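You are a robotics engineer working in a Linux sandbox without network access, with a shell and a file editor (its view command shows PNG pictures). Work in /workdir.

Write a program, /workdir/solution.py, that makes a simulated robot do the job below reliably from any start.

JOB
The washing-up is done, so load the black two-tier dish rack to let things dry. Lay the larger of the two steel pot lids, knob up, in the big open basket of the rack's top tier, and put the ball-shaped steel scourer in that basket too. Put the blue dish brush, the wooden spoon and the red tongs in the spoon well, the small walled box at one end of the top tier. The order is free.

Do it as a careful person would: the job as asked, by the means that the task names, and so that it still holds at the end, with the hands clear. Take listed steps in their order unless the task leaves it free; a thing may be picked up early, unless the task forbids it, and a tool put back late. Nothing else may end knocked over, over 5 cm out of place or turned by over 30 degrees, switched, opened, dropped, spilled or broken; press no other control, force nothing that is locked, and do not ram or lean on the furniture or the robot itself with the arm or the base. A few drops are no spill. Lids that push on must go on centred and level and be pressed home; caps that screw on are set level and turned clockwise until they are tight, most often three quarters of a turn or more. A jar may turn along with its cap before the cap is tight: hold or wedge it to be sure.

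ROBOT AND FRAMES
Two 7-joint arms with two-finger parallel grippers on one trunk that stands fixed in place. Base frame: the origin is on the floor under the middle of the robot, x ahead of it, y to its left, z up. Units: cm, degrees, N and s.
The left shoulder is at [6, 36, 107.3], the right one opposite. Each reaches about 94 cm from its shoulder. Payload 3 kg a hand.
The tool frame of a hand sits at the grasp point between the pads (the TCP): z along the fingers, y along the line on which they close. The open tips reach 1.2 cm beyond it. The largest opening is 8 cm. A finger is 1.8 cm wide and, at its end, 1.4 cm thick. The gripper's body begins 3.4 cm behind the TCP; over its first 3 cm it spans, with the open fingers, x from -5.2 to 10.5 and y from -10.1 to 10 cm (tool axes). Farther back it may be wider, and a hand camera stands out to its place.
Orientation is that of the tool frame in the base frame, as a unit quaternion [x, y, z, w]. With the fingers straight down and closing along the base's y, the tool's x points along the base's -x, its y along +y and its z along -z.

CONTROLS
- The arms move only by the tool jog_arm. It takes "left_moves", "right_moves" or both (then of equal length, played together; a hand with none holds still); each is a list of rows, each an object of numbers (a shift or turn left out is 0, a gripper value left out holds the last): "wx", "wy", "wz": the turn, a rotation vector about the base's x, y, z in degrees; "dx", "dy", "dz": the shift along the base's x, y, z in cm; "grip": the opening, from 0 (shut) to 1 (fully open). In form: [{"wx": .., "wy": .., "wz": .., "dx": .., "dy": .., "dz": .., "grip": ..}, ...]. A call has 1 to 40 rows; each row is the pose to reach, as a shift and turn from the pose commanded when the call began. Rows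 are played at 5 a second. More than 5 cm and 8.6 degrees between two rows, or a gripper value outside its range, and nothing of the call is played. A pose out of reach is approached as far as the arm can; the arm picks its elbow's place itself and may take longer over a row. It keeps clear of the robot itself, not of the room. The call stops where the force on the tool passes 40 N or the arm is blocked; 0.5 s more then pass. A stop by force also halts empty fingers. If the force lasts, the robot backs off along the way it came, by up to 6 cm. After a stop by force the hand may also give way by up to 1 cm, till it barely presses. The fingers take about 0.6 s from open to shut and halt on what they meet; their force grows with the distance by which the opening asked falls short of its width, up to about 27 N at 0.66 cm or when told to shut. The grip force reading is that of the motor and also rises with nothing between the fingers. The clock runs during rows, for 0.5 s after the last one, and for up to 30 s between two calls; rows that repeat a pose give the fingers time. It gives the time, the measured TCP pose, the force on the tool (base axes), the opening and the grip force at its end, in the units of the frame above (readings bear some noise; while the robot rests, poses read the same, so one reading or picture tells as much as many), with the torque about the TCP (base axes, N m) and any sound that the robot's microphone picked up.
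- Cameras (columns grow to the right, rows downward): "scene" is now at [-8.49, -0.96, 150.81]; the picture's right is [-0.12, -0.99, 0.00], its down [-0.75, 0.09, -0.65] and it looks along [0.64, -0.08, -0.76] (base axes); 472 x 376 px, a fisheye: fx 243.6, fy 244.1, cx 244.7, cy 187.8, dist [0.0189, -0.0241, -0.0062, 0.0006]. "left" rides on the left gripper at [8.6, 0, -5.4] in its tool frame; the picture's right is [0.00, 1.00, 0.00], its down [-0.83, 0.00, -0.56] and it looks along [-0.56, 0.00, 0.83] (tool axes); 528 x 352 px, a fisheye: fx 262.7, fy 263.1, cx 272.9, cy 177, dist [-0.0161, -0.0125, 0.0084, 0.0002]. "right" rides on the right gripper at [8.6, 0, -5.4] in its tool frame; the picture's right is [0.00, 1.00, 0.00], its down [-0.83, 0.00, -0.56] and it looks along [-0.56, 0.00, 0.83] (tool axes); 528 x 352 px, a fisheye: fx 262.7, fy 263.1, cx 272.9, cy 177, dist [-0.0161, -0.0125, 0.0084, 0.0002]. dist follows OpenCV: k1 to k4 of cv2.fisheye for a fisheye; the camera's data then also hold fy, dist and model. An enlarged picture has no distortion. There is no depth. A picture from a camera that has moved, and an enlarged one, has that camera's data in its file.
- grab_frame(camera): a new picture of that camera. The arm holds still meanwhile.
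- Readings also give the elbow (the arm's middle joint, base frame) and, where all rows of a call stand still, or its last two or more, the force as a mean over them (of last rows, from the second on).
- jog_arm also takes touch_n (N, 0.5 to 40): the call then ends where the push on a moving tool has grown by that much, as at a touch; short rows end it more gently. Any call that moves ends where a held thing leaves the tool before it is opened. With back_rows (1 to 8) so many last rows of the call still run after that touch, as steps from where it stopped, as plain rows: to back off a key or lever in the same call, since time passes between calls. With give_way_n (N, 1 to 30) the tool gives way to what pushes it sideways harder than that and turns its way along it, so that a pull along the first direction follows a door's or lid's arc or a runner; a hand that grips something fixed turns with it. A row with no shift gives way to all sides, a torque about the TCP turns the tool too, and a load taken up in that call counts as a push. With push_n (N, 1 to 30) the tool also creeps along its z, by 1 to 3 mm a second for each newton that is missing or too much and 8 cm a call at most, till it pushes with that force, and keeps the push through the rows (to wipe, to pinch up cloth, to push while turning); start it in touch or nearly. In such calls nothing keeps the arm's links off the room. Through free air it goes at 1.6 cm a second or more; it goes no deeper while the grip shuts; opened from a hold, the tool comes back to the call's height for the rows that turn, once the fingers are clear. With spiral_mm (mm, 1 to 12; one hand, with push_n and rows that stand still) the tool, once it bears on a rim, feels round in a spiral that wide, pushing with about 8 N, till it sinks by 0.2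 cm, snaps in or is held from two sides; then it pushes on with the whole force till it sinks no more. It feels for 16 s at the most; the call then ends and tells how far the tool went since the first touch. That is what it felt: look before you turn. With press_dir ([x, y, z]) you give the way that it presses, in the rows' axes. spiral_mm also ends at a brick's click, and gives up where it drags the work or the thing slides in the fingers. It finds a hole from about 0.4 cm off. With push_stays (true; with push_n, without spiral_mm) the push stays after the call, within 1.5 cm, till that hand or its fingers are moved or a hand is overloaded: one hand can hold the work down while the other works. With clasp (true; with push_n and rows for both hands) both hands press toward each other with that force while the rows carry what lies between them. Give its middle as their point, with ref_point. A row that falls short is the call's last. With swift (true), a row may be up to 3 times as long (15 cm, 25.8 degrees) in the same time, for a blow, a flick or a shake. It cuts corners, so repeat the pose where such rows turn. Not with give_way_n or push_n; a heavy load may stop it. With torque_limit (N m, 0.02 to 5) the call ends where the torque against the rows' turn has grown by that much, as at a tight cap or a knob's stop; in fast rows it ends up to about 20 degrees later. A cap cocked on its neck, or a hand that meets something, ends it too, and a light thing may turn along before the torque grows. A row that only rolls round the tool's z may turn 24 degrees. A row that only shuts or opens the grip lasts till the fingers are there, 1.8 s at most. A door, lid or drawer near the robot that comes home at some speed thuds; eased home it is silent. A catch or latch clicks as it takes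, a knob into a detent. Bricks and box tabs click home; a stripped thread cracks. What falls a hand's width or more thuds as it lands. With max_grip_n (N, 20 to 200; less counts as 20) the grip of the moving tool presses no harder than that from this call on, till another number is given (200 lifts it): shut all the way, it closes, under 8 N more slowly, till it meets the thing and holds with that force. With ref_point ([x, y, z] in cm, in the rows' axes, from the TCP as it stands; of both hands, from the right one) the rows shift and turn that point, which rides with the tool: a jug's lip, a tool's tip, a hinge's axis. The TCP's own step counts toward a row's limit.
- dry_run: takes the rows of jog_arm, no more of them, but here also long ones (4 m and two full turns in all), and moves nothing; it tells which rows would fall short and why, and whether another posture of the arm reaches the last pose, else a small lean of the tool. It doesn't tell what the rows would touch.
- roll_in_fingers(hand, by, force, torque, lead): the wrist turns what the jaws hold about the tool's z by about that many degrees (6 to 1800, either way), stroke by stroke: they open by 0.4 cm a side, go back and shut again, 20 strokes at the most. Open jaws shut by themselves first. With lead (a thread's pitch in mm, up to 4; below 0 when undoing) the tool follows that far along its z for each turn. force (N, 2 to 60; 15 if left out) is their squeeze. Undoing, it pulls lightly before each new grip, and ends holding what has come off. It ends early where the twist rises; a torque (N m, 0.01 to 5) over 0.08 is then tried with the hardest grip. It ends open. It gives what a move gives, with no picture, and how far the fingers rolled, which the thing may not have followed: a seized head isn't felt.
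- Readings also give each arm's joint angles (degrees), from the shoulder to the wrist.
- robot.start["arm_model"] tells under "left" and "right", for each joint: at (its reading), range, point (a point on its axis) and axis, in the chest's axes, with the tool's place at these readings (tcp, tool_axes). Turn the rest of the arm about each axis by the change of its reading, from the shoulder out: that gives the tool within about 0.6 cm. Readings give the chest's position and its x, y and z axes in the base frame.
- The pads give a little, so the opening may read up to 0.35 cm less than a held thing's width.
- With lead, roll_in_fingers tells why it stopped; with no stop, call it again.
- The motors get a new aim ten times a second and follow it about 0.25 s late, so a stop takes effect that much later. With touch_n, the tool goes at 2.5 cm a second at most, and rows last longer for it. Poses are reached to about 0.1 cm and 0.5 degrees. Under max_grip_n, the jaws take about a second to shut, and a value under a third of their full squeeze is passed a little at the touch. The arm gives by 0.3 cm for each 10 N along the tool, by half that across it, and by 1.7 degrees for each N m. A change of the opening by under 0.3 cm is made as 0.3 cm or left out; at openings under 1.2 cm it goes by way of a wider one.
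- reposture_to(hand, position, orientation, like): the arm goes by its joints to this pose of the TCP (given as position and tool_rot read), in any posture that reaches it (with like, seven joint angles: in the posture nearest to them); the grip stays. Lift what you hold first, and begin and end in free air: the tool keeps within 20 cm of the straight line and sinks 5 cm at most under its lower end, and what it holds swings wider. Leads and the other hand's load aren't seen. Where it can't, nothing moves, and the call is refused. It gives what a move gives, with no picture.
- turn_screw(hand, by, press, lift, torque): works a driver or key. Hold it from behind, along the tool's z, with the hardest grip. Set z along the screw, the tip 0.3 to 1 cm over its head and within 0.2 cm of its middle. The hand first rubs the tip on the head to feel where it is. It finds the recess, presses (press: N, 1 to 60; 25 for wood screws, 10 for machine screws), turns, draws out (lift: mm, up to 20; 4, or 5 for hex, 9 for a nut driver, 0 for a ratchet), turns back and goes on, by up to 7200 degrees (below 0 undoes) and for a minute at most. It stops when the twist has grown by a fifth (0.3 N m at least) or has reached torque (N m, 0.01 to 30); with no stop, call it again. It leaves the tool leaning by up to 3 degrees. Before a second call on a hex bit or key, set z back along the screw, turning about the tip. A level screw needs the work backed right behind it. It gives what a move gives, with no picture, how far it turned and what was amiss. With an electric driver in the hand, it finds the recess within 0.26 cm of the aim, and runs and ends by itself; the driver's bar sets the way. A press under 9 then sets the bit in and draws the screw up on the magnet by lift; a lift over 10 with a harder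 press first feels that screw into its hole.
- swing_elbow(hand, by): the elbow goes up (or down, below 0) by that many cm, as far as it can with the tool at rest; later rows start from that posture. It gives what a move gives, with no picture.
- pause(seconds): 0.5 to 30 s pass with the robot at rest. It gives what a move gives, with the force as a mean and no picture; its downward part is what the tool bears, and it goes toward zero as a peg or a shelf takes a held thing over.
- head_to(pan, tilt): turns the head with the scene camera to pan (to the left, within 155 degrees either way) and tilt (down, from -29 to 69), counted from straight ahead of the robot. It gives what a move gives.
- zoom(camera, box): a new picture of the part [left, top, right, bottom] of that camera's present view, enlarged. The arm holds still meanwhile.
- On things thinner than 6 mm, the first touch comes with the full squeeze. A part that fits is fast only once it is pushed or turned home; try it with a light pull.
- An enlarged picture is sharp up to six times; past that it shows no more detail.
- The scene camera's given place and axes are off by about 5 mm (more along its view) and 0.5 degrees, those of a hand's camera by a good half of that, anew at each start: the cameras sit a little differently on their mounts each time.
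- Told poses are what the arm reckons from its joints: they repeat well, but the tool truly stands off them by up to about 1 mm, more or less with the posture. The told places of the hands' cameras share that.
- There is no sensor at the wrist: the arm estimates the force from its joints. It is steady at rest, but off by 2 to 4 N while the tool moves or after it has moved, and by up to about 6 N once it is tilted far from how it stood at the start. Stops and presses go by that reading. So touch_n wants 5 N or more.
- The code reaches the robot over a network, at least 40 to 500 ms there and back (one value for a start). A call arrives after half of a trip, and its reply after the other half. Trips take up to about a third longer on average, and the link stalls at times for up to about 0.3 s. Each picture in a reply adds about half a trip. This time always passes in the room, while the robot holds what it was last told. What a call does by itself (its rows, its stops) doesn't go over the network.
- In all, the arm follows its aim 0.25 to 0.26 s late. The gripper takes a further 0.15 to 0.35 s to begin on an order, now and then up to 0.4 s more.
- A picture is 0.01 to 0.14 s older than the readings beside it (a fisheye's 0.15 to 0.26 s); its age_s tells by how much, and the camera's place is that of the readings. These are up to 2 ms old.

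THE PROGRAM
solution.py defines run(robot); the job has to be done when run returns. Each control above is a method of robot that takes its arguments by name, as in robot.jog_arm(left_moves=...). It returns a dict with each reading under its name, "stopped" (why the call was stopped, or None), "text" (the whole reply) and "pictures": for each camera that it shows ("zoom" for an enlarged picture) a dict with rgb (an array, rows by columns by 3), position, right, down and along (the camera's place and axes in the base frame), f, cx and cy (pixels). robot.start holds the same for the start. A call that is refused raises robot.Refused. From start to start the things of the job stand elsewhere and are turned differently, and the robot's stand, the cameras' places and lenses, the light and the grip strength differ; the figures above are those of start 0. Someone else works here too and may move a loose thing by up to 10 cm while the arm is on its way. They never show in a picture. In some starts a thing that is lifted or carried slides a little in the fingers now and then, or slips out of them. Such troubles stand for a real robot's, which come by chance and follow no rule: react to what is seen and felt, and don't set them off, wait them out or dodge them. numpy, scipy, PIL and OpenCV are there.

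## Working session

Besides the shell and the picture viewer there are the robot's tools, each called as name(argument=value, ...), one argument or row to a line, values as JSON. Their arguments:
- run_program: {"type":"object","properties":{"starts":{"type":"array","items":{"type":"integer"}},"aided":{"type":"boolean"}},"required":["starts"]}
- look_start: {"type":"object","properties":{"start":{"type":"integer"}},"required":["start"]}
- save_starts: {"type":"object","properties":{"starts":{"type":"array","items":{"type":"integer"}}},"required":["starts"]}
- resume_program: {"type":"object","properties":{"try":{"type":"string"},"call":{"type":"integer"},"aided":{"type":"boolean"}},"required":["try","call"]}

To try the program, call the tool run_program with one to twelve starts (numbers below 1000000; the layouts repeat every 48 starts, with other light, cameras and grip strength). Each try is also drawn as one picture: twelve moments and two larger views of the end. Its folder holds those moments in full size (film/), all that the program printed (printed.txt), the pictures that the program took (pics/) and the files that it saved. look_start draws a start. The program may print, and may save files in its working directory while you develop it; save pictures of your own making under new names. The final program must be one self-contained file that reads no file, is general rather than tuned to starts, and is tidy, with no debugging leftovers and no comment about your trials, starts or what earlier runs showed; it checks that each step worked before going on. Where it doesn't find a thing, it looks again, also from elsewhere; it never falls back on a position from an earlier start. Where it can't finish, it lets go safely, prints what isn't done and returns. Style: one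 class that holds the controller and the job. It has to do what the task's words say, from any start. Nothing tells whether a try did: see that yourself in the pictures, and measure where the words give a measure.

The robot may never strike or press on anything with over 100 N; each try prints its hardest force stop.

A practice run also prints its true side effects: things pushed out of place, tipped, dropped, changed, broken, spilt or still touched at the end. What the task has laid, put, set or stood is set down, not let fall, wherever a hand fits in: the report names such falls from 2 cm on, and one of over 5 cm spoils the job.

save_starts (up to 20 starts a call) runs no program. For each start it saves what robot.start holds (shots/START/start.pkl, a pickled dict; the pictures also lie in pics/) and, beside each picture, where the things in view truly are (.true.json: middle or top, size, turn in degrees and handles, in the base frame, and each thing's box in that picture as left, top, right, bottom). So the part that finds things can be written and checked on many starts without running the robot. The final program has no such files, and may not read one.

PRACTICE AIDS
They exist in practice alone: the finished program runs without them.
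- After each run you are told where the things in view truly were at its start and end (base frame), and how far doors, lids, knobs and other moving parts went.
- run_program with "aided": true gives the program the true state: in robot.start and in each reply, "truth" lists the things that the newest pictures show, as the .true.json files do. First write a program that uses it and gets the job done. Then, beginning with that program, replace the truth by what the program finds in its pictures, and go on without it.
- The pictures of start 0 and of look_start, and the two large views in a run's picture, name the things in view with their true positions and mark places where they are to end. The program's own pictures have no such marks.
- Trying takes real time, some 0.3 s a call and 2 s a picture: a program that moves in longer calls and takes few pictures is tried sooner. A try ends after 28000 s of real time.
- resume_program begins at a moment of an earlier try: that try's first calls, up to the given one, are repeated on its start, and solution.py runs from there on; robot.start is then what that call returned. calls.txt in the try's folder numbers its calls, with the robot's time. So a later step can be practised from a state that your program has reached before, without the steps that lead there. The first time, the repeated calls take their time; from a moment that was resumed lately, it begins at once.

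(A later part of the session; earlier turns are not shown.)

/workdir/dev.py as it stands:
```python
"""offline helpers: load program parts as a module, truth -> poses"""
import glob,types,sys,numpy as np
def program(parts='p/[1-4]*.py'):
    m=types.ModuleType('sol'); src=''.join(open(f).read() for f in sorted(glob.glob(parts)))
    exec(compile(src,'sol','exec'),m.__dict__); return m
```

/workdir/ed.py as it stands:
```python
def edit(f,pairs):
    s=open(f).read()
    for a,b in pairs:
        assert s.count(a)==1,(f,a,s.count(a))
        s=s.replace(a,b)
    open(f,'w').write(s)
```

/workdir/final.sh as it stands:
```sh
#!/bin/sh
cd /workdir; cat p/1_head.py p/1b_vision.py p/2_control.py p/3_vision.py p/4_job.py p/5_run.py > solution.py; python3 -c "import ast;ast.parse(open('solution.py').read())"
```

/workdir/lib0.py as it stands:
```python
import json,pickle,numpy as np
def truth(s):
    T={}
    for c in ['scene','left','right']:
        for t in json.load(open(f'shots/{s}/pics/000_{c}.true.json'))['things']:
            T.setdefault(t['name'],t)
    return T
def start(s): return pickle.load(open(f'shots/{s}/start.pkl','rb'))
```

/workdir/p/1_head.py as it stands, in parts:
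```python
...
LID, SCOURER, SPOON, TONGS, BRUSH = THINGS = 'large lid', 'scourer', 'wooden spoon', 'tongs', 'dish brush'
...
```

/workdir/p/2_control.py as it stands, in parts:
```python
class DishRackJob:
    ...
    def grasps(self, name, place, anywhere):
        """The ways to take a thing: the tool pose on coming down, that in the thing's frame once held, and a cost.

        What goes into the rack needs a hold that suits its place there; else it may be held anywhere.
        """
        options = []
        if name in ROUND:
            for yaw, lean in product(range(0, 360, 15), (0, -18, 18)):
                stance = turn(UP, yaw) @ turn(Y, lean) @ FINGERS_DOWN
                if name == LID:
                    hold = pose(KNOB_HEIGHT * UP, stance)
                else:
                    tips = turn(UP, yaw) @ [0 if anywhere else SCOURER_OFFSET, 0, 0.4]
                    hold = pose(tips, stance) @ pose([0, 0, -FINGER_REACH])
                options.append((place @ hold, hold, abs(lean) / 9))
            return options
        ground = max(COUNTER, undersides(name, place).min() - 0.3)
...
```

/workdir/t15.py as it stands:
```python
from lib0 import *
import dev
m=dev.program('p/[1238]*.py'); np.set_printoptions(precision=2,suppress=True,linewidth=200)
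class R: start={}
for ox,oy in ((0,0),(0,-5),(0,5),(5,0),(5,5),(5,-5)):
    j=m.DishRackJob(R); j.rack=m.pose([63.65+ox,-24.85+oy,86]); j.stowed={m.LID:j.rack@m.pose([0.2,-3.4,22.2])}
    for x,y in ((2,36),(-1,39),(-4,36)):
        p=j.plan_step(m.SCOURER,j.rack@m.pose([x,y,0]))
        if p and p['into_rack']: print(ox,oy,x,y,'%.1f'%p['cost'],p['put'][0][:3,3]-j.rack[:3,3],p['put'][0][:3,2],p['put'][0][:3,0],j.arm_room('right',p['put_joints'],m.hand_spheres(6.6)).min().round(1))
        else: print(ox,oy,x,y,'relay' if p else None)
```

```bash
cd /workdir; cat p/1b_vision.py p/3_vision.py p/5_run.py
```

```text
# Pictures

# How each zone is looked at, in the rack's frame: by which hand, from which spots (x, y, z and the hand's lean
# toward the robot), the corners of the zone, and the heights at which things are sought there.
ZONES = {
    'left': ('left', [(-10, 44, 45, 10), (0, 46, 43, 10), (0, 68, 42, 10), (-10, 66, 44, 10)],
             [(-18, 21), (36, 95)], (0, 2, 4, 7, 10)),
    'right': ('right', [(-10, -47, 43, 10), (1, -48, 42, 10), (1, -35, 43, 10), (-10, -34, 44, 10)],
              [(-20, -68), (34, -21)], (0, 2, 4, 7, 10)),
    'rack': ('right', [(-10, -14, 58, 10), (-5, 2, 57, 10), (-28, 16, 56, -5), (-5, 16, 56, 10)],
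             [(-20, -30), (22, 40)], (18, 20, 22, 24, 26, 28, 30, 32)),
}
SECOND_LOOK_OFFSET = np.array([-6, 5, 4, -8])

# The rating from which a fit counts as the thing.
SURE = {LID: 0.45, SCOURER: 0.6, SPOON: 0.58, TONGS: 0.45, BRUSH: 0.55}


def make_view(shot):
    rotation = np.array([shot['right'], shot['down'], shot['along']], float)
    lens = np.array([[shot['f'], 0, shot['cx']], [0, shot['f'], shot['cy']], [0, 0, 1]])
    rgb = np.asarray(shot['rgb'], np.float32)
    return dict(rgb=rgb, tone=np.log(blur(rgb, 0.8) + 6), clear=np.ones(rgb.shape[:2], np.float32),
                position=np.array(shot['position'], float), matrix=lens @ rotation)


def hide_fingers(view, tool, opening):
    """Marks the part of a hand camera's view that its own fingers may cover."""
    rows, columns = np.indices(view['clear'].shape)
    rays = np.dstack([columns, rows, np.ones_like(rows)]) @ np.linalg.inv(view['matrix']).T @ tool[:3, :3]
    origin = carried(np.linalg.inv(tool), view['position'])
    _, aside, ahead = np.moveaxis(origin + rays * (origin[0] / np.maximum(-rays[..., :1], 1e-3)), 2, 0)
    view['clear'][(ahead < -2.6) | ((ahead < 2.4) & (np.abs(aside) > opening / 2 - 0.7))] = 0


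def project(view, points):
    pixels = (np.asarray(points, float) - view['position']) @ view['matrix'].T
    return pixels[..., :2] / np.maximum(pixels[..., 2:], 1e-3)


def from_above(view, image, area, height, scale):
    """An image of the view as a map of the level plane at this height; rows run along x and columns along y."""
    plane = np.column_stack([Y / scale, X / scale, np.append(area[0], height) - view['position']])
    size = ((area[1] - area[0]) * scale).astype(int)[::-1].tolist()
    return cv2.warpPerspective(image, view['matrix'] @ plane, size, flags=cv2.INTER_LINEAR | cv2.WARP_INVERSE_MAP)


def blur(image, sigma):
    return cv2.GaussianBlur(image, (0, 0), sigma)


def agreement(views, area, heights, scale):
    """For each height, a map of how well the patterns in the views agree when laid on that plane."""
    patterns = [np.log(view['rgb'].mean(2) + 10) for view in views]
    maps = []
    for height in heights:
        flat = [from_above(view, pattern, area, height, scale) for view, pattern in zip(views, patterns)]
        seen = [cv2.erode(from_above(view, view['clear'], area, height, scale), np.ones((9, 9))) > 0.99
                for view in views]
        flat = [image - blur(image, 0.8 * scale) for image in flat]
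        power = [blur(image ** 2, 0.6 * scale) + 1e-3 for image in flat]
        total, pairs = 0, 0
        for i in range(len(views)):
            for k in range(i):
                both = seen[i] & seen[k]
                total = total + both * blur(flat[i] * flat[k], 0.6 * scale) / np.sqrt(power[i] * power[k])
                pairs = pairs + both
        maps.append(total / np.maximum(pairs, 3))
    return np.array(maps)


def measure_relief(views, area, heights, scale=4):
    """Points on the surfaces that stand above the lowest of the heights."""
    match = agreement(views, area, heights, scale)
    best = ndimage.maximum_filter1d(match, 9, axis=0)
    sharp = match - ndimage.minimum_filter1d(match, 13, axis=0) > 0.3
    surface = (match == best) & (match > 0.62) & sharp
    surface[:2] = surface[-1] = False
    labels, count = ndimage.label(surface, np.ones((3, 3, 3)))
    surface &= (np.bincount(labels.ravel()) > 1.5 * scale ** 2)[labels]
    level, i, k = np.nonzero(surface[:, ::2, ::2])
    return np.column_stack([area[0][0] + 2 * i / scale, area[0][1] + 2 * k / scale, heights[level]])


def sample(view, image, points):
    """The image's values at these points in space; zero outside of it."""
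    pixels = project(view, points).astype(np.float32)
    return cv2.remap(image, pixels.reshape(-1, *pixels.shape[-2:]), None, cv2.INTER_LINEAR)


def ramp(values, none, full):
    return np.clip((values - none) / (full - none), 0, 1)


def tangle(light):
    """How far the fine pattern round each pixel runs in all directions alike, unlike an edge."""
    down, across = np.gradient(light - blur(light, 2.5))
    a, b, c = blur(down ** 2, 4), blur(down * across, 4), blur(across ** 2, 4)
    return ramp(np.hypot(a - c, 2 * b) / (a + c + 1e-4), 0.7, 0.4) * ramp(np.sqrt(a + c), 0.015, 0.03)


def likeness(view, name):
    """How much each pixel has the thing's colour, judged against the counter's, and whether it can be seen."""
    red, green, blue = np.moveaxis(view['tone'], 2, 0)
    light = view['tone'].mean(2)
    if name == RACK:
        like = ramp(light, -0.2, -1.5)
    elif name == TONGS:
        like = ramp(red - green, 0.15, 0.55) * ramp(green - blue, 0.3, 0.1)
    elif name == BRUSH:
        like = ramp(blue - red, 0.35, 0.6)
    elif name == SPOON:
        like = ramp(red - green, 0.05, 0.15) * ramp(red - green, 0.6, 0.45) * ramp(green - blue, 0.02, 0.12)
    elif name == WIRES:
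        sharp = np.log(view['rgb'].mean(2) + 6)
        grain = blur(np.abs(sharp - blur(sharp, 1.2)), 3)
        like = ramp(grain / np.percentile(grain, 98), 0.35, 0.8)
    else:
        like = ramp(blue - red, -0.02, 0.2) * ramp(blue - red, 0.6, 0.45)
        if name == LID:
            like *= ramp(light, -0.3, 0.1)
        else:
            like *= ramp(blur(light, 3), -1.1, -0.8) * ramp(blur(light, 3), 0.8, 0.5) * tangle(light)
    like = 0.7 * blur(like, 1.2) + 0.3 * blur(like, 4)
    return np.dstack([like * view['clear'], view['clear']])


def support(views, maps, points):
    """The mean likeness of each point over the views that see it, and how many do."""
    total = sum(sample(view, like, points) for view, like in zip(views, maps))
    lacking = np.maximum(min(len(views), 2) - total[..., 1], 0)
    return (total[..., 0] + 0.3 * lacking) / (total[..., 1] + lacking), total[..., 1]


def outline(name):
    """The points of a thing's outline, with a weight that is negative for those beside it."""
    on, beside = OUTLINES[name]
    return np.array(balls(on, 1 / len(on)) + balls(beside, -1 / len(beside)))


def nudged(T, steps, pivot):
    """The pose after each small step: a shift and a turn about the pivot, in its own frame."""
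    rotations = Rotation.from_rotvec(steps[:, 3:], degrees=True).as_matrix()
    return T @ pose(steps[:, :3] + pivot - rotations @ pivot, rotations)


def refine(rate, T, spread, pivot=np.zeros(3)):
    """Climbs to the best-rated pose near this one, by random steps that begin with the given spread."""
    chance = np.random.default_rng(0)
    for size in 0.8 ** np.arange(14):
        steps = chance.normal(size=(160, 6)) * spread * size
        best = steps[np.argsort(-rate(nudged(T, steps, pivot)))[:10]]
        T = nudged(T, best.mean(0, keepdims=True), pivot)[0]
    return T


def guesses(name, spots, support_there):
    """Poses of a utensil along lines through two spots of its colour."""
    chance = np.random.default_rng(0)
    seeds = spots[support_there >= 0.55 * support_there.max()]
    first, second = seeds[chance.integers(len(seeds), size=(2, 40000))]
    apart = np.flatnonzero(np.abs(np.linalg.norm(second - first, axis=1) - 16) < 10)[:12000]
    lines = pointing(first[apart], (second - first)[apart])
    steps = np.zeros((len(lines), 6))
    steps[:, 0] = chance.uniform(-0.7 * LENGTH[name], 0, len(lines))
    steps[:, 3] = 45 * chance.integers(8, size=len(lines))
    return nudged(lines, steps, np.zeros(3)) @ np.linalg.inv(leg_frame(name == TONGS))


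def rater(name, views, model):
    """A function that rates poses of the thing, from 0 to 1, by the views and by how it would rest there."""
    maps = [likeness(view, name) for view in views]

    def rate(poses):
        rating = support(views, maps, carried(poses, model))[0] @ model[:, 3]
        if name in SHAPES:
            heights = undersides(name, poses) - COUNTER
            at_foot = heights[:, SHAPES[name][:, 0] < 11].min(1)
            rating -= 0.1 * np.maximum(-heights.min(1) - 0.3, 0) + 0.03 * np.clip(at_foot, 0, 2) * (at_foot < 14)
            rating -= np.maximum(np.abs(poses[:, 2, 0]) - 0.8, 0)
        return rating
    return rate


def best_fit(rate, poses, spread, pivot=np.zeros(3)):
    """Refines the most promising of the poses and returns the best one with its rating."""
    ratings = np.concatenate([rate(part) for part in np.array_split(poses, len(poses) // 4000 + 1)])
    fits = np.array([refine(rate, T, spread, pivot) for T in poses[np.argsort(-ratings)[:8]]])
    return fits[rate(fits).argmax()], rate(fits).max()


def locate(name, views, spots):
    """The pose of the thing that fits the views best, and its rating."""
    rate = rater(name, views, outline(name))
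    if name in ROUND:
        return best_fit(rate, pose(spots.reshape(-1, 3)), [1, 1, 1, 4, 4, 0] if name == LID else [1, 1, 1, 0, 0, 0])
    poses = guesses(name, spots.reshape(-1, 3), support(views, [likeness(v, name) for v in views], spots)[0].ravel())
    if not len(poses):
        return None, 0
    found, _ = best_fit(rate, poses, [1.5, 0.6, 0.6, 25, 4, 4], middle(name))
    sides = [pointing(found[:3, 3], found[:3, 0]) @ rolled(roll) for roll in (0, 90, 180, 270)]
    return best_fit(rate, np.array([found, *sides]), [0.6, 0.5, 0.5, 6, 3, 3], middle(name))

    # Seeing

    def picture(self, camera):
        """An undistorted picture, with its colours set off against those of the counter."""
        box = [100, 0, 450, 350] if camera in HANDS else [105, 50, 385, 330]
        view = make_view(self.robot.zoom(camera=camera, box=box)['pictures']['zoom'])
        if camera in HANDS:
            hide_fingers(view, self.tool(camera), self.width(camera))
        if self.rack is not None and camera not in self.counter_tone:
            side = -1 if camera == 'right' else 1
            strip = carried(self.rack, grid(range(-10, 16), side * np.arange(36, 60), 0).reshape(-1, 3))
            tones = sample(view, np.dstack([view['tone'], view['clear']]), strip)[0]
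            if (tones[:, 3] > 0.99).sum() > 60:
                self.counter_tone[camera] = np.median(tones[tones[:, 3] > 0.99, :3], axis=0)
        view['tone'] -= self.counter_tone.get(camera, np.median(view['tone']))
        return view

    def look_from(self, hand, frame, spot):
        """A picture from above, with the camera at this spot of the frame."""
        stance = frame[:3, :3] @ turn(Y, spot[3]) @ FINGERS_DOWN
        self.go_to(hand, pose(carried(frame, spot[:3]) - stance @ CAMERA_PLACE, stance))
        return self.picture(hand)

    def find_rack(self):
        """Fits the rack's top rim and the well's walls to pictures from high above the counter."""
        self.make_way_for('right')
        places = grid(np.arange(48, 85, 0.7), np.arange(-60, 20, 0.7), COUNTER).reshape(-1, 3)
        poses = np.concatenate([pose(places, turn(UP, yaw)) for yaw in range(-12, 13, 3)])
        for y in (-24, -8, -40):
            view = self.look_from('right', np.eye(4), (50, y, COUNTER + 65, 10))
            rack, rating = best_fit(rater(RACK, [view], outline(RACK)), poses, [0.6, 0.6, 0, 0, 0, 1.5])
            if rating > 0.25:
                self.rack = rack
                self.survey('rack', 0)
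                return
        raise RuntimeError('the dish rack was not found')

    def survey(self, zone, offset):
        """Looks at a zone from several sides. This also renews the rack's pose or the relief of the counter."""
        hand, spots, bounds, _ = ZONES[zone]
        self.avoid_all_but()
        self.make_way_for(hand)
        if self.width(hand) < FULL_OPENING - 0.3:
            self.grip(hand, FULL_OPENING)
        views = [self.look_from(hand, self.rack, np.add(spot, offset)) for spot in spots]
        if zone == 'rack':
            steps = grid(np.arange(-7.8, 8, 0.6), np.arange(-6, 6.1, 0.6), 0, 0, 0, range(-9, 10, 3)).reshape(-1, 6)
            rate = rater(RACK, views, outline(RACK))
            rack, rating = best_fit(rate, nudged(self.rack, steps, np.zeros(3)), [0.4, 0.4, 0, 0, 0, 1])
            if rating > 0.25:
                self.rack = rack
        else:
            relief = measure_relief(sum(self.surveys[zone], views), self.rack[:2, 3] + bounds,
                                    COUNTER + np.arange(0, 14, 0.5))
            self.relief[zone] = relief[self.rack_gap(relief) > 2]
        return views

    def zone_of(self, point):
        x, y, z = carried(np.linalg.inv(self.rack), point)
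        return 'rack' if abs(y) < RIM_Y + (9 if z > 14 else 0) else 'left' if y > 0 else 'right'

    def seek(self, name, zone, looks):
        """The pose of the thing if it is in this zone, judged by that many surveys."""
        surveys = self.surveys.setdefault(zone, [])
        while len(surveys) < looks:
            surveys.append(self.survey(zone, SECOND_LOOK_OFFSET * len(surveys)))
        _, _, (low, high), heights = ZONES[zone]
        heights = np.array(heights) + (0 if name in ROUND else 1)
        spots = grid(heights, np.arange(low[0], high[0], 0.8), np.arange(low[1], high[1], 0.8))[..., [1, 2, 0]]
        spots = carried(self.rack, spots.reshape(-1, *spots.shape[2:]))
        if name == SCOURER and LID in self.stowed:
            # The lid's dark knob looks much like the scourer.
            spots = spots[np.linalg.norm((spots - self.stowed[LID][:3, 3])[..., :2], axis=-1) > 6]
        place, rating = locate(name, sum(surveys, []), spots)
        if place is None or self.zone_of(carried(place, middle(name))) != zone:
            return None
        # What has gone into the rack may be half hidden there, the more so under things that came later.
        allowance = 0.5 if name in self.stowed else 0.85 if self.steps[name] and zone == self.likely_zone[name] else 1
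        if rating < SURE[name] * (allowance if self.is_stowed(name, place) else 1):
            return None
        flat = laid_flat(name, place)
        if np.abs(np.sort(undersides(name, flat)) - np.sort(undersides(name, place))).max() < 2:
            return flat
        return place if name in ROUND else pointing(place[:3, 3], place[:3, 0]) @ rolled(quarter_roll(place))

    def find(self, name, least_looks=1):
        """The pose of a thing. It is sought where it is likely to be, then elsewhere, then from other spots too.

        What seems to lie badly in the rack gets a second look before the hands disturb it.
        """
        zones = sorted(ZONES, key=lambda zone: zone != self.likely_zone[name])
        for looks, zone in product(range(least_looks, 3), zones):
            place = self.seek(name, zone, looks)
            if place is not None and zone == 'rack' and not self.is_stowed(name, place):
                place = self.seek(name, zone, 2)
            if place is not None:
                self.likely_zone[name] = zone
                return place
        raise RuntimeError('it was not found')

    def recheck(self, hand, name, place):
        """Looks at the thing from close by, and returns the small level move that corrects its pose."""
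        view = self.picture(hand)
        look = WIRES if name == SCOURER else name
        model = outline(look)
        model = model[sample(view, cv2.erode(view['clear'], np.ones((25, 25)), borderValue=0),
                             carried(place, model))[0] > 0.99]
        in_view = model[model[:, 3] > 0, 3].sum()
        if in_view < 0.15:
            return np.eye(4)
        model[:, 3] /= in_view
        rate = rater(look, [view], model)
        centre = pose(carried(place, model[:, :3].mean(0)))

        def rate_move(moved):
            return rate(moved @ np.linalg.inv(centre) @ place) - 0.02 * ((moved - centre)[:, :3] ** 2).sum((1, 2))

        moved = refine(rate_move, centre, [0.5, 0.5, 0, 0, 0, 0 if name in ROUND else 1])
        if rate_move(moved[None])[0] < 0.35 or np.linalg.norm((moved - centre)[:3, 3]) > 1.6:
            raise RuntimeError('it is no longer where it was seen')
        return moved @ np.linalg.inv(centre)

    def watch_well(self):
        """Turns the head to where utensils are held before they go into the well, and notes the counter's colour."""
        x, y, z = carried(self.rack, [-5, 28, 36]) - HEAD
        self.command('head_to', pan=float(np.degrees(np.arctan2(y, x))),
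                     tilt=float(np.degrees(np.arctan2(-z, np.hypot(x, y)))))
        self.picture('scene')

    def measure_hold(self, hand, name, hold):
        """The tool's pose in the frame of the utensil, which may have slid along or swung between the pads."""
        rate = rater(name, [self.picture('scene')], outline(name))
        steps = grid(range(-8, 9), 0, range(-2, 3), 0, range(-80, 81, 4), 0).reshape(-1, 6)
        tool = self.tool(hand)
        seen, rating = best_fit(lambda moved: rate(moved @ np.linalg.inv(hold)), nudged(tool, steps, np.zeros(3)),
                                [0.5, 0, 0.5, 0, 2, 0])
        if rating < 0.3:
            return hold
        change = np.linalg.inv(seen) @ tool
        return pose((hold @ change - hold)[0, 3] * X) @ hold @ pose([0, 0, 0], change[:3, :3])

    def is_stowed(self, name, place):
        local = np.linalg.inv(self.rack) @ place
        x, y, z = carried(local, middle(name))
        if name == LID:
            return abs(x - 1) < 3.5 and -13 < y < -1.5 and TIER_FLOOR < z < ARCH_TOP + 1.6 and local[2, 2] > 0.99
        if name == SCOURER:
            return abs(x) < 12 and -21.5 < y < DIVIDER_Y - 1 and TIER_FLOOR - 3 < z < ARCH_TOP + 1.5
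        ends = carried(local, [X, (LENGTH[name] - 1) * X])
        end_x, end_y, end_z = ends[ends[:, 2].argmin()]
        return (WELL_FRONT - 2 < end_x < WELL_BACK + 0.7 and DIVIDER_Y - 1.5 < end_y < RIM_Y - 2
                and TIER_FLOOR - 4 < end_z < 24.5)


def run(robot):
    DishRackJob(robot).run()
```

```bash
cd /workdir; ./final.sh; python3 t15.py; python3 t8.py scourer $(seq 0 47)
```

```text
0 0 2 36 9.7 [  0.9  -16.55  20.6 ] [ 0.  0. -1.] [-0. -1.  0.] 0.8
0 0 -1 39 8.7 [  0.9  -16.55  20.6 ] [ 0.  0. -1.] [-0. -1.  0.] 0.8
0 0 -4 36 9.8 [  0.9  -16.55  20.6 ] [ 0.  0. -1.] [-0. -1.  0.] 0.8
0 -5 2 36 9.1 [  0.9  -16.55  20.6 ] [ 0.  0. -1.] [-0. -1.  0.] 0.8
0 -5 -1 39 8.5 [  0.9  -16.55  20.6 ] [ 0.  0. -1.] [-0. -1.  0.] 0.8
0 -5 -4 36 9.3 [  0.9  -16.55  20.6 ] [ 0.  0. -1.] [-0. -1.  0.] 0.8
0 5 2 36 12.5 [  0.9  -16.55  20.6 ] [ 0.  0. -1.] [-0. -1.  0.] 0.8
0 5 -1 39 8.8 [  0.9  -16.55  20.6 ] [ 0.  0. -1.] [-0. -1.  0.] 0.8
0 5 -4 36 10.9 [  0.9  -16.55  20.6 ] [ 0.  0. -1.] [-0. -1.  0.] 0.8
5 0 2 36 11.8 [  0.9  -16.55  20.6 ] [ 0.  0. -1.] [-0. -1.  0.] 0.8
5 0 -1 39 8.3 [  0.9  -16.55  20.6 ] [ 0.  0. -1.] [-0. -1.  0.] 0.8
5 0 -4 36 9.4 [  0.9  -16.55  20.6 ] [ 0.  0. -1.] [-0. -1.  0.] 0.8
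5 5 2 36 relay
5 5 -1 39 17.3 [  0.9  -17.58  20.94] [-0.   -0.31 -0.95] [ 0.    0.95 -0.31] 0.4
5 5 -4 36 11.2 [  0.9  -16.55  20.6 ] [ 0.  0. -1.] [-0. -1.  0.] 0.8
5 -5 2 36 9.2 [  0.9  -16.55  20.6 ] [ 0.  0. -1.] [-0. -1.  0.] 0.8
5 -5 -1 39 8.2 [  0.9  -16.55  20.6 ] [ 0.  0. -1.] [-0. -1.  0.] 0.8
5 -5 -4 36 8.8 [  0.9  -16.55  20.6 ] [ 0.  0. -1.] [-0. -1.  0.] 0.8
0 [0. 0.] scourer      right m1.0 cost 23.4 0.1s DIRECT room 4.6 1.0 hold [-0.9 -0.5  1.5] z [ 0.3  0.2 -1. ] [-0.  -0.3 -1. ] 
1 [-0. -5.] scourer      left m1.0 cost 0.5 8.8s RELAY1 room 4.6 4.6 hold [0.  0.  1.6] z [ 0.  0. -1.] [ 0.  0. -1.] (array([62.7, 14.1]), array([ 0.9, -0.5]))
2 [0. 0.] scourer      left m1.0 cost 0.4 7.9s RELAY1 room 4.6 4.6 hold [0.  0.  1.6] z [ 0.  0. -1.] [ 0.  0. -1.] (array([62.6, 14.1]), array([ 0.9, -0.5]))
3 [5. 0.] scourer      left m1.0 cost 0.5 6.4s RELAY1 room 4.6 4.6 hold [0.  0.  1.6] z [ 0.  0. -1.] [ 0.  0. -1.] (array([62.7, 14.1]), array([ 0.9, -0.5]))
4 [5. 0.] scourer      left m1.0 cost 0.9 6.1s RELAY1 room 4.6 4.6 hold [0.  0.  1.6] z [ 0.  0. -1.] [ 0.  0. -1.] (array([62.7, 14.1]), array([ 0.9, -0.5]))
5 [-0.  0.] scourer      left m1.0 cost 0.4 8.0s RELAY1 room 4.6 4.6 hold [0.  0.  1.6] z [ 0.  0. -1.] [ 0.  0. -1.] (array([62.7, 14.1]), array([ 0.9, -0.5]))
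6 [-0.  0.] scourer      left m1.0 cost 0.4 7.4s RELAY1 room 4.6 4.6 hold [0.  0.  1.6] z [ 0.  0. -1.] [ 0.  0. -1.] (array([62.7, 14.1]), array([ 0.9, -0.5]))
7 [5. 0.] scourer      left m1.0 cost 0.5 5.9s RELAY1 room 4.6 4.6 hold [0.  0.  1.6] z [ 0.  0. -1.] [ 0.  0. -1.] (array([62.6, 14.1]), array([ 0.9, -0.5]))
8 [5. 5.] scourer      left m1.0 cost 0.5 3.2s RELAY1 room 4.6 4.6 hold [0.  0.  1.6] z [ 0.  0. -1.] [ 0.  0. -1.] (array([56.7, 14.1]), array([ 0.9, -0.5]))
9 [-0.  0.] scourer      left m1.0 cost 0.6 7.1s RELAY1 room 4.6 4.6 hold [0.  0.  1.6] z [ 0.  0. -1.] [ 0.  0. -1.] (array([62.7, 14.1]), array([ 0.9, -0.5]))
10 [-0.  0.] scourer      left m1.0 cost 0.8 7.1s RELAY1 room 4.6 4.6 hold [0.  0.  1.6] z [ 0.  0. -1.] [ 0.  0. -1.] (array([62.7, 14.1]), array([ 0.9, -0.5]))
11 [ 0. -5.] scourer      right m1.0 cost 23.4 0.1s DIRECT room 4.6 0.9 hold [-0.9 -0.5  1.5] z [ 0.3  0.2 -1. ] [-0.  -0.3 -1. ] 
12 [-0. -5.] scourer      left m1.0 cost 0.6 8.2s RELAY1 room 4.6 4.6 hold [0.  0.  1.6] z [ 0.  0. -1.] [ 0.  0. -1.] (array([62.7, 14.1]), array([ 0.9, -0.5]))
13 [0. 0.] scourer      left m1.0 cost 0.7 7.0s RELAY1 room 4.6 4.6 hold [0.  0.  1.6] z [ 0.  0. -1.] [ 0.  0. -1.] (array([62.6, 14.1]), array([ 0.9, -0.5]))
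14 [ 5. -5.] scourer      left m1.0 cost 0.8 7.4s RELAY1 room 4.6 4.6 hold [0.  0.  1.6] z [ 0.  0. -1.] [ 0.  0. -1.] (array([62.6, 14.1]), array([ 0.9, -0.5]))
15 [0. 0.] scourer      right m1.0 cost 23.4 0.1s DIRECT room 4.6 1.0 hold [-0.9 -0.5  1.5] z [ 0.3  0.2 -1. ] [-0.  -0.3 -1. ] 
16 [-0. -5.] scourer      left m1.0 cost 0.5 8.4s RELAY1 room 4.2 4.6 hold [0.  0.  1.6] z [ 0.  0. -1.] [ 0.  0. -1.] (array([62.7, 14.1]), array([ 0.9, -0.5]))
17 [-0.  0.] scourer      left m1.0 cost 0.3 7.1s RELAY1 room 4.6 4.6 hold [0.  0.  1.6] z [ 0.  0. -1.] [ 0.  0. -1.] (array([62.7, 14.1]), array([ 0.9, -0.5]))
18 [-0. -5.] scourer      left m1.0 cost 0.3 8.3s RELAY1 room 4.6 4.6 hold [0.  0.  1.6] z [ 0.  0. -1.] [ 0.  0. -1.] (array([62.7, 14.1]), array([ 0.9, -0.5]))
19 [0. 0.] scourer      left m1.0 cost 0.6 6.3s RELAY1 room 4.6 4.6 hold [0.  0.  1.6] z [ 0.  0. -1.] [ 0.  0. -1.] (array([62.6, 14.1]), array([ 0.9, -0.5]))
20 [0. 0.] scourer      left m1.0 cost 0.5 6.5s RELAY1 room 4.6 4.6 hold [0.  0.  1.6] z [ 0.  0. -1.] [ 0.  0. -1.] (array([62.6, 14.1]), array([ 0.9, -0.5]))
21 [-0.  0.] scourer      left m1.0 cost 0.7 6.8s RELAY1 room 4.6 4.6 hold [0.  0.  1.6] z [ 0.  0. -1.] [ 0.  0. -1.] (array([62.7, 14.1]), array([ 0.9, -0.5]))
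22 [0. 0.] scourer      left m1.0 cost 0.5 6.9s RELAY1 room 4.6 4.6 hold [0.  0.  1.6] z [ 0.  0. -1.] [ 0.  0. -1.] (array([62.6, 14.1]), array([ 0.9, -0.5]))
23 [-0.  0.] scourer      left m1.0 cost 0.7 6.7s RELAY1 room 4.6 4.6 hold [0.  0.  1.6] z [ 0.  0. -1.] [ 0.  0. -1.] (array([62.7, 14.1]), array([ 0.9, -0.5]))
24 [ 0. -5.] scourer      left m1.0 cost 0.4 8.0s RELAY1 room 4.6 4.6 hold [0.  0.  1.6] z [ 0.  0. -1.] [ 0.  0. -1.] (array([62.6, 14.1]), array([ 0.9, -0.5]))
25 [-0.  0.] scourer      left m1.0 cost 0.5 6.7s RELAY1 room 4.6 4.6 hold [0.  0.  1.6] z [ 0.  0. -1.] [ 0.  0. -1.] (array([62.7, 14.1]), array([ 0.9, -0.5]))
26 [0. 0.] scourer      left m1.0 cost 0.4 7.0s RELAY1 room 4.6 4.6 hold [0.  0.  1.6] z [ 0.  0. -1.] [ 0.  0. -1.] (array([62.6, 14.1]), array([ 0.9, -0.5]))
27 [-0.  0.] scourer      left m1.0 cost 0.4 7.5s RELAY1 room 4.6 4.6 hold [0.  0.  1.6] z [ 0.  0. -1.] [ 0.  0. -1.] (array([62.7, 14.1]), array([ 0.9, -0.5]))
28 [5. 0.] scourer      left m1.0 cost 0.5 6.3s RELAY1 room 4.6 4.6 hold [0.  0.  1.6] z [ 0.  0. -1.] [ 0.  0. -1.] (array([62.7, 14.1]), array([ 0.9, -0.5]))
29 [0. 0.] scourer      left m1.0 cost 0.4 7.5s RELAY1 room 4.6 4.6 hold [0.  0.  1.6] z [ 0.  0. -1.] [ 0.  0. -1.] (array([62.6, 14.1]), array([ 0.9, -0.5]))
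30 [5. 5.] scourer      left m1.0 cost 0.8 3.4s RELAY1 room 4.6 4.6 hold [0.  0.  1.6] z [ 0.  0. -1.] [ 0.  0. -1.] (array([56.7, 14.1]), array([ 0.9, -0.5]))
31 [0. 0.] scourer      right m1.0 cost 23.6 0.1s DIRECT room 4.6 1.0 hold [-0.8 -0.8  1.5] z [ 0.2  0.2 -1. ] [ 0.  -0.3 -1. ] 
32 [0. 0.] scourer      left m1.0 cost 0.7 7.3s RELAY1 room 4.6 4.6 hold [0.  0.  1.6] z [ 0.  0. -1.] [ 0.  0. -1.] (array([62.6, 14.1]), array([ 0.9, -0.5]))
33 [0. 0.] scourer      right m1.0 cost 23.4 0.1s DIRECT room 4.6 1.0 hold [-0.9 -0.5  1.5] z [ 0.3  0.2 -1. ] [-0.  -0.3 -1. ] 
34 [-0. -5.] scourer      right m1.0 cost 16.8 0.3s DIRECT room 4.6 0.4 hold [ 0.3 -0.1  1.5] z [ 0.3 -0.1 -1. ] [-0.  -0.3 -1. ] 
35 [-0.  0.] scourer      left m1.0 cost 0.6 7.5s RELAY1 room 4.6 4.6 hold [0.  0.  1.6] z [ 0.  0. -1.] [ 0.  0. -1.] (array([62.7, 14.1]), array([ 0.9, -0.5]))
36 [0. 0.] scourer      left m1.0 cost 0.4 7.6s RELAY1 room 4.6 4.6 hold [0.  0.  1.6] z [ 0.  0. -1.] [ 0.  0. -1.] (array([62.6, 14.1]), array([ 0.9, -0.5]))
37 [5. 0.] scourer      left m1.0 cost 0.8 6.1s RELAY1 room 4.6 4.6 hold [0.  0.  1.6] z [ 0.  0. -1.] [ 0.  0. -1.] (array([62.6, 14.1]), array([ 0.9, -0.5]))
38 [5. 0.] scourer      left m1.0 cost 0.4 6.2s RELAY1 room 4.6 4.6 hold [0.  0.  1.6] z [ 0.  0. -1.] [ 0.  0. -1.] (array([62.6, 14.1]), array([ 0.9, -0.5]))
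39 [-0.  0.] scourer      left m1.0 cost 0.4 7.3s RELAY1 room 4.6 4.6 hold [0.  0.  1.6] z [ 0.  0. -1.] [ 0.  0. -1.] (array([62.7, 14.1]), array([ 0.9, -0.5]))
40 [ 0. -5.] scourer      left m1.0 cost 0.5 8.9s RELAY1 room 4.6 4.6 hold [0.  0.  1.6] z [ 0.  0. -1.] [ 0.  0. -1.] (array([62.6, 14.1]), array([ 0.9, -0.5]))
41 [-0.  0.] scourer      left m1.0 cost 0.3 7.6s RELAY1 room 4.6 4.6 hold [0.  0.  1.6] z [ 0.  0. -1.] [ 0.  0. -1.] (array([62.7, 14.1]), array([ 0.9, -0.5]))
42 [-0. -5.] scourer      right m1.0 cost 16.9 0.3s DIRECT room 4.6 0.4 hold [0.3 0.  1.5] z [ 0.3  0.  -1. ] [-0.  -0.3 -1. ] 
43 [ 5. -5.] scourer      left m1.0 cost 0.5 8.0s RELAY1 room 4.6 4.6 hold [0.  0.  1.6] z [ 0.  0. -1.] [ 0.  0. -1.] (array([62.6, 14.1]), array([ 0.9, -0.5]))
44 [-0.  0.] scourer      left m1.0 cost 0.5 7.6s RELAY1 room 4.6 4.6 hold [0.  0.  1.6] z [ 0.  0. -1.] [ 0.  0. -1.] (array([62.7, 14.1]), array([ 0.9, -0.5]))
45 [-0.  0.] scourer      left m1.0 cost 0.8 7.7s RELAY1 room 4.6 4.6 hold [0.  0.  1.6] z [ 0.  0. -1.] [ 0.  0. -1.] (array([62.7, 14.1]), array([ 0.9, -0.5]))
46 [0. 0.] scourer      left m1.0 cost 0.5 7.6s RELAY1 room 4.6 4.6 hold [0.  0.  1.6] z [ 0.  0. -1.] [ 0.  0. -1.] (array([62.6, 14.1]), array([ 0.9, -0.5]))
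47 [0. 0.] scourer      right m1.0 cost 17.4 0.2s DIRECT room 4.6 0.4 hold [0.2 0.2 1.5] z [ 0.2  0.2 -1. ] [ 0.  -0.3 -1. ] 
```

```bash
cd /workdir; python3 - <<'E'
from ed import edit
edit('p/2_control.py',[("""            for yaw, lean in product(range(0, 360, 15), (0, -18, 18)):
""","""            leans = (0, -18, 18) if anywhere or name == LID else (0,)
            for yaw, lean in product(range(0, 360, 15), leans):
""")])
E
python3 t15.py; python3 t8.py scourer 0 11 15 31 33 34 42 47 8 30
```

```text
0 0 2 36 9.7 [  0.9  -16.55  20.6 ] [ 0.  0. -1.] [-0. -1.  0.] 0.8
0 0 -1 39 8.7 [  0.9  -16.55  20.6 ] [ 0.  0. -1.] [-0. -1.  0.] 0.8
0 0 -4 36 9.8 [  0.9  -16.55  20.6 ] [ 0.  0. -1.] [-0. -1.  0.] 0.8
0 -5 2 36 9.1 [  0.9  -16.55  20.6 ] [ 0.  0. -1.] [-0. -1.  0.] 0.8
0 -5 -1 39 8.5 [  0.9  -16.55  20.6 ] [ 0.  0. -1.] [-0. -1.  0.] 0.8
0 -5 -4 36 9.3 [  0.9  -16.55  20.6 ] [ 0.  0. -1.] [-0. -1.  0.] 0.8
0 5 2 36 12.5 [  0.9  -16.55  20.6 ] [ 0.  0. -1.] [-0. -1.  0.] 0.8
0 5 -1 39 8.8 [  0.9  -16.55  20.6 ] [ 0.  0. -1.] [-0. -1.  0.] 0.8
0 5 -4 36 10.9 [  0.9  -16.55  20.6 ] [ 0.  0. -1.] [-0. -1.  0.] 0.8
5 0 2 36 11.8 [  0.9  -16.55  20.6 ] [ 0.  0. -1.] [-0. -1.  0.] 0.8
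5 0 -1 39 8.3 [  0.9  -16.55  20.6 ] [ 0.  0. -1.] [-0. -1.  0.] 0.8
5 0 -4 36 9.4 [  0.9  -16.55  20.6 ] [ 0.  0. -1.] [-0. -1.  0.] 0.8
5 5 2 36 relay
5 5 -1 39 relay
5 5 -4 36 11.2 [  0.9  -16.55  20.6 ] [ 0.  0. -1.] [-0. -1.  0.] 0.8
5 -5 2 36 9.2 [  0.9  -16.55  20.6 ] [ 0.  0. -1.] [-0. -1.  0.] 0.8
5 -5 -1 39 8.2 [  0.9  -16.55  20.6 ] [ 0.  0. -1.] [-0. -1.  0.] 0.8
5 -5 -4 36 8.8 [  0.9  -16.55  20.6 ] [ 0.  0. -1.] [-0. -1.  0.] 0.8
0 [0. 0.] scourer      left m1.0 cost 0.8 4.1s RELAY1 room 4.5 4.6 hold [0.  0.  1.6] z [ 0.  0. -1.] [ 0.  0. -1.] (array([62.6, 14.1]), array([ 0.9, -0.5]))
11 [ 0. -5.] scourer      left m1.0 cost 0.6 3.9s RELAY1 room 4.6 4.6 hold [0.  0.  1.6] z [ 0.  0. -1.] [ 0.  0. -1.] (array([62.6, 14.1]), array([ 0.9, -0.5]))
15 [0. 0.] scourer      left m1.0 cost 0.8 3.8s RELAY1 room 4.6 4.6 hold [0.  0.  1.6] z [ 0.  0. -1.] [ 0.  0. -1.] (array([62.6, 14.1]), array([ 0.9, -0.5]))
31 [0. 0.] scourer      left m1.0 cost 0.7 3.8s RELAY1 room 4.6 4.6 hold [0.  0.  1.6] z [ 0.  0. -1.] [ 0.  0. -1.] (array([62.6, 14.1]), array([ 0.9, -0.5]))
33 [0. 0.] scourer      left m1.0 cost 0.7 4.0s RELAY1 room 4.6 4.6 hold [0.  0.  1.6] z [ 0.  0. -1.] [ 0.  0. -1.] (array([62.6, 14.1]), array([ 0.9, -0.5]))
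34 [-0. -5.] scourer      left m1.0 cost 0.8 4.0s RELAY1 room 4.6 4.6 hold [0.  0.  1.6] z [ 0.  0. -1.] [ 0.  0. -1.] (array([62.7, 14.1]), array([ 0.9, -0.5]))
42 [-0. -5.] scourer      left m1.0 cost 0.7 4.1s RELAY1 room 4.6 4.6 hold [0.  0.  1.6] z [ 0.  0. -1.] [ 0.  0. -1.] (array([62.7, 14.1]), array([ 0.9, -0.5]))
47 [0. 0.] scourer      left m1.0 cost 0.8 3.9s RELAY1 room 4.6 4.6 hold [0.  0.  1.6] z [ 0.  0. -1.] [ 0.  0. -1.] (array([62.6, 14.1]), array([ 0.9, -0.5]))
8 [5. 5.] scourer      left m1.0 cost 0.5 1.6s RELAY1 room 4.6 4.6 hold [0.  0.  1.6] z [ 0.  0. -1.] [ 0.  0. -1.] (array([56.7, 14.1]), array([ 0.9, -0.5]))
30 [5. 5.] scourer      left m1.0 cost 0.8 1.5s RELAY1 room 4.6 4.6 hold [0.  0.  1.6] z [ 0.  0. -1.] [ 0.  0. -1.] (array([56.7, 14.1]), array([ 0.9, -0.5]))
```

```bash
cd /workdir; ./final.sh; awk 'length>120' solution.py; wc solution.py; cp -r p old/p_027
```

```text
 1253  8001 63023 solution.py
```

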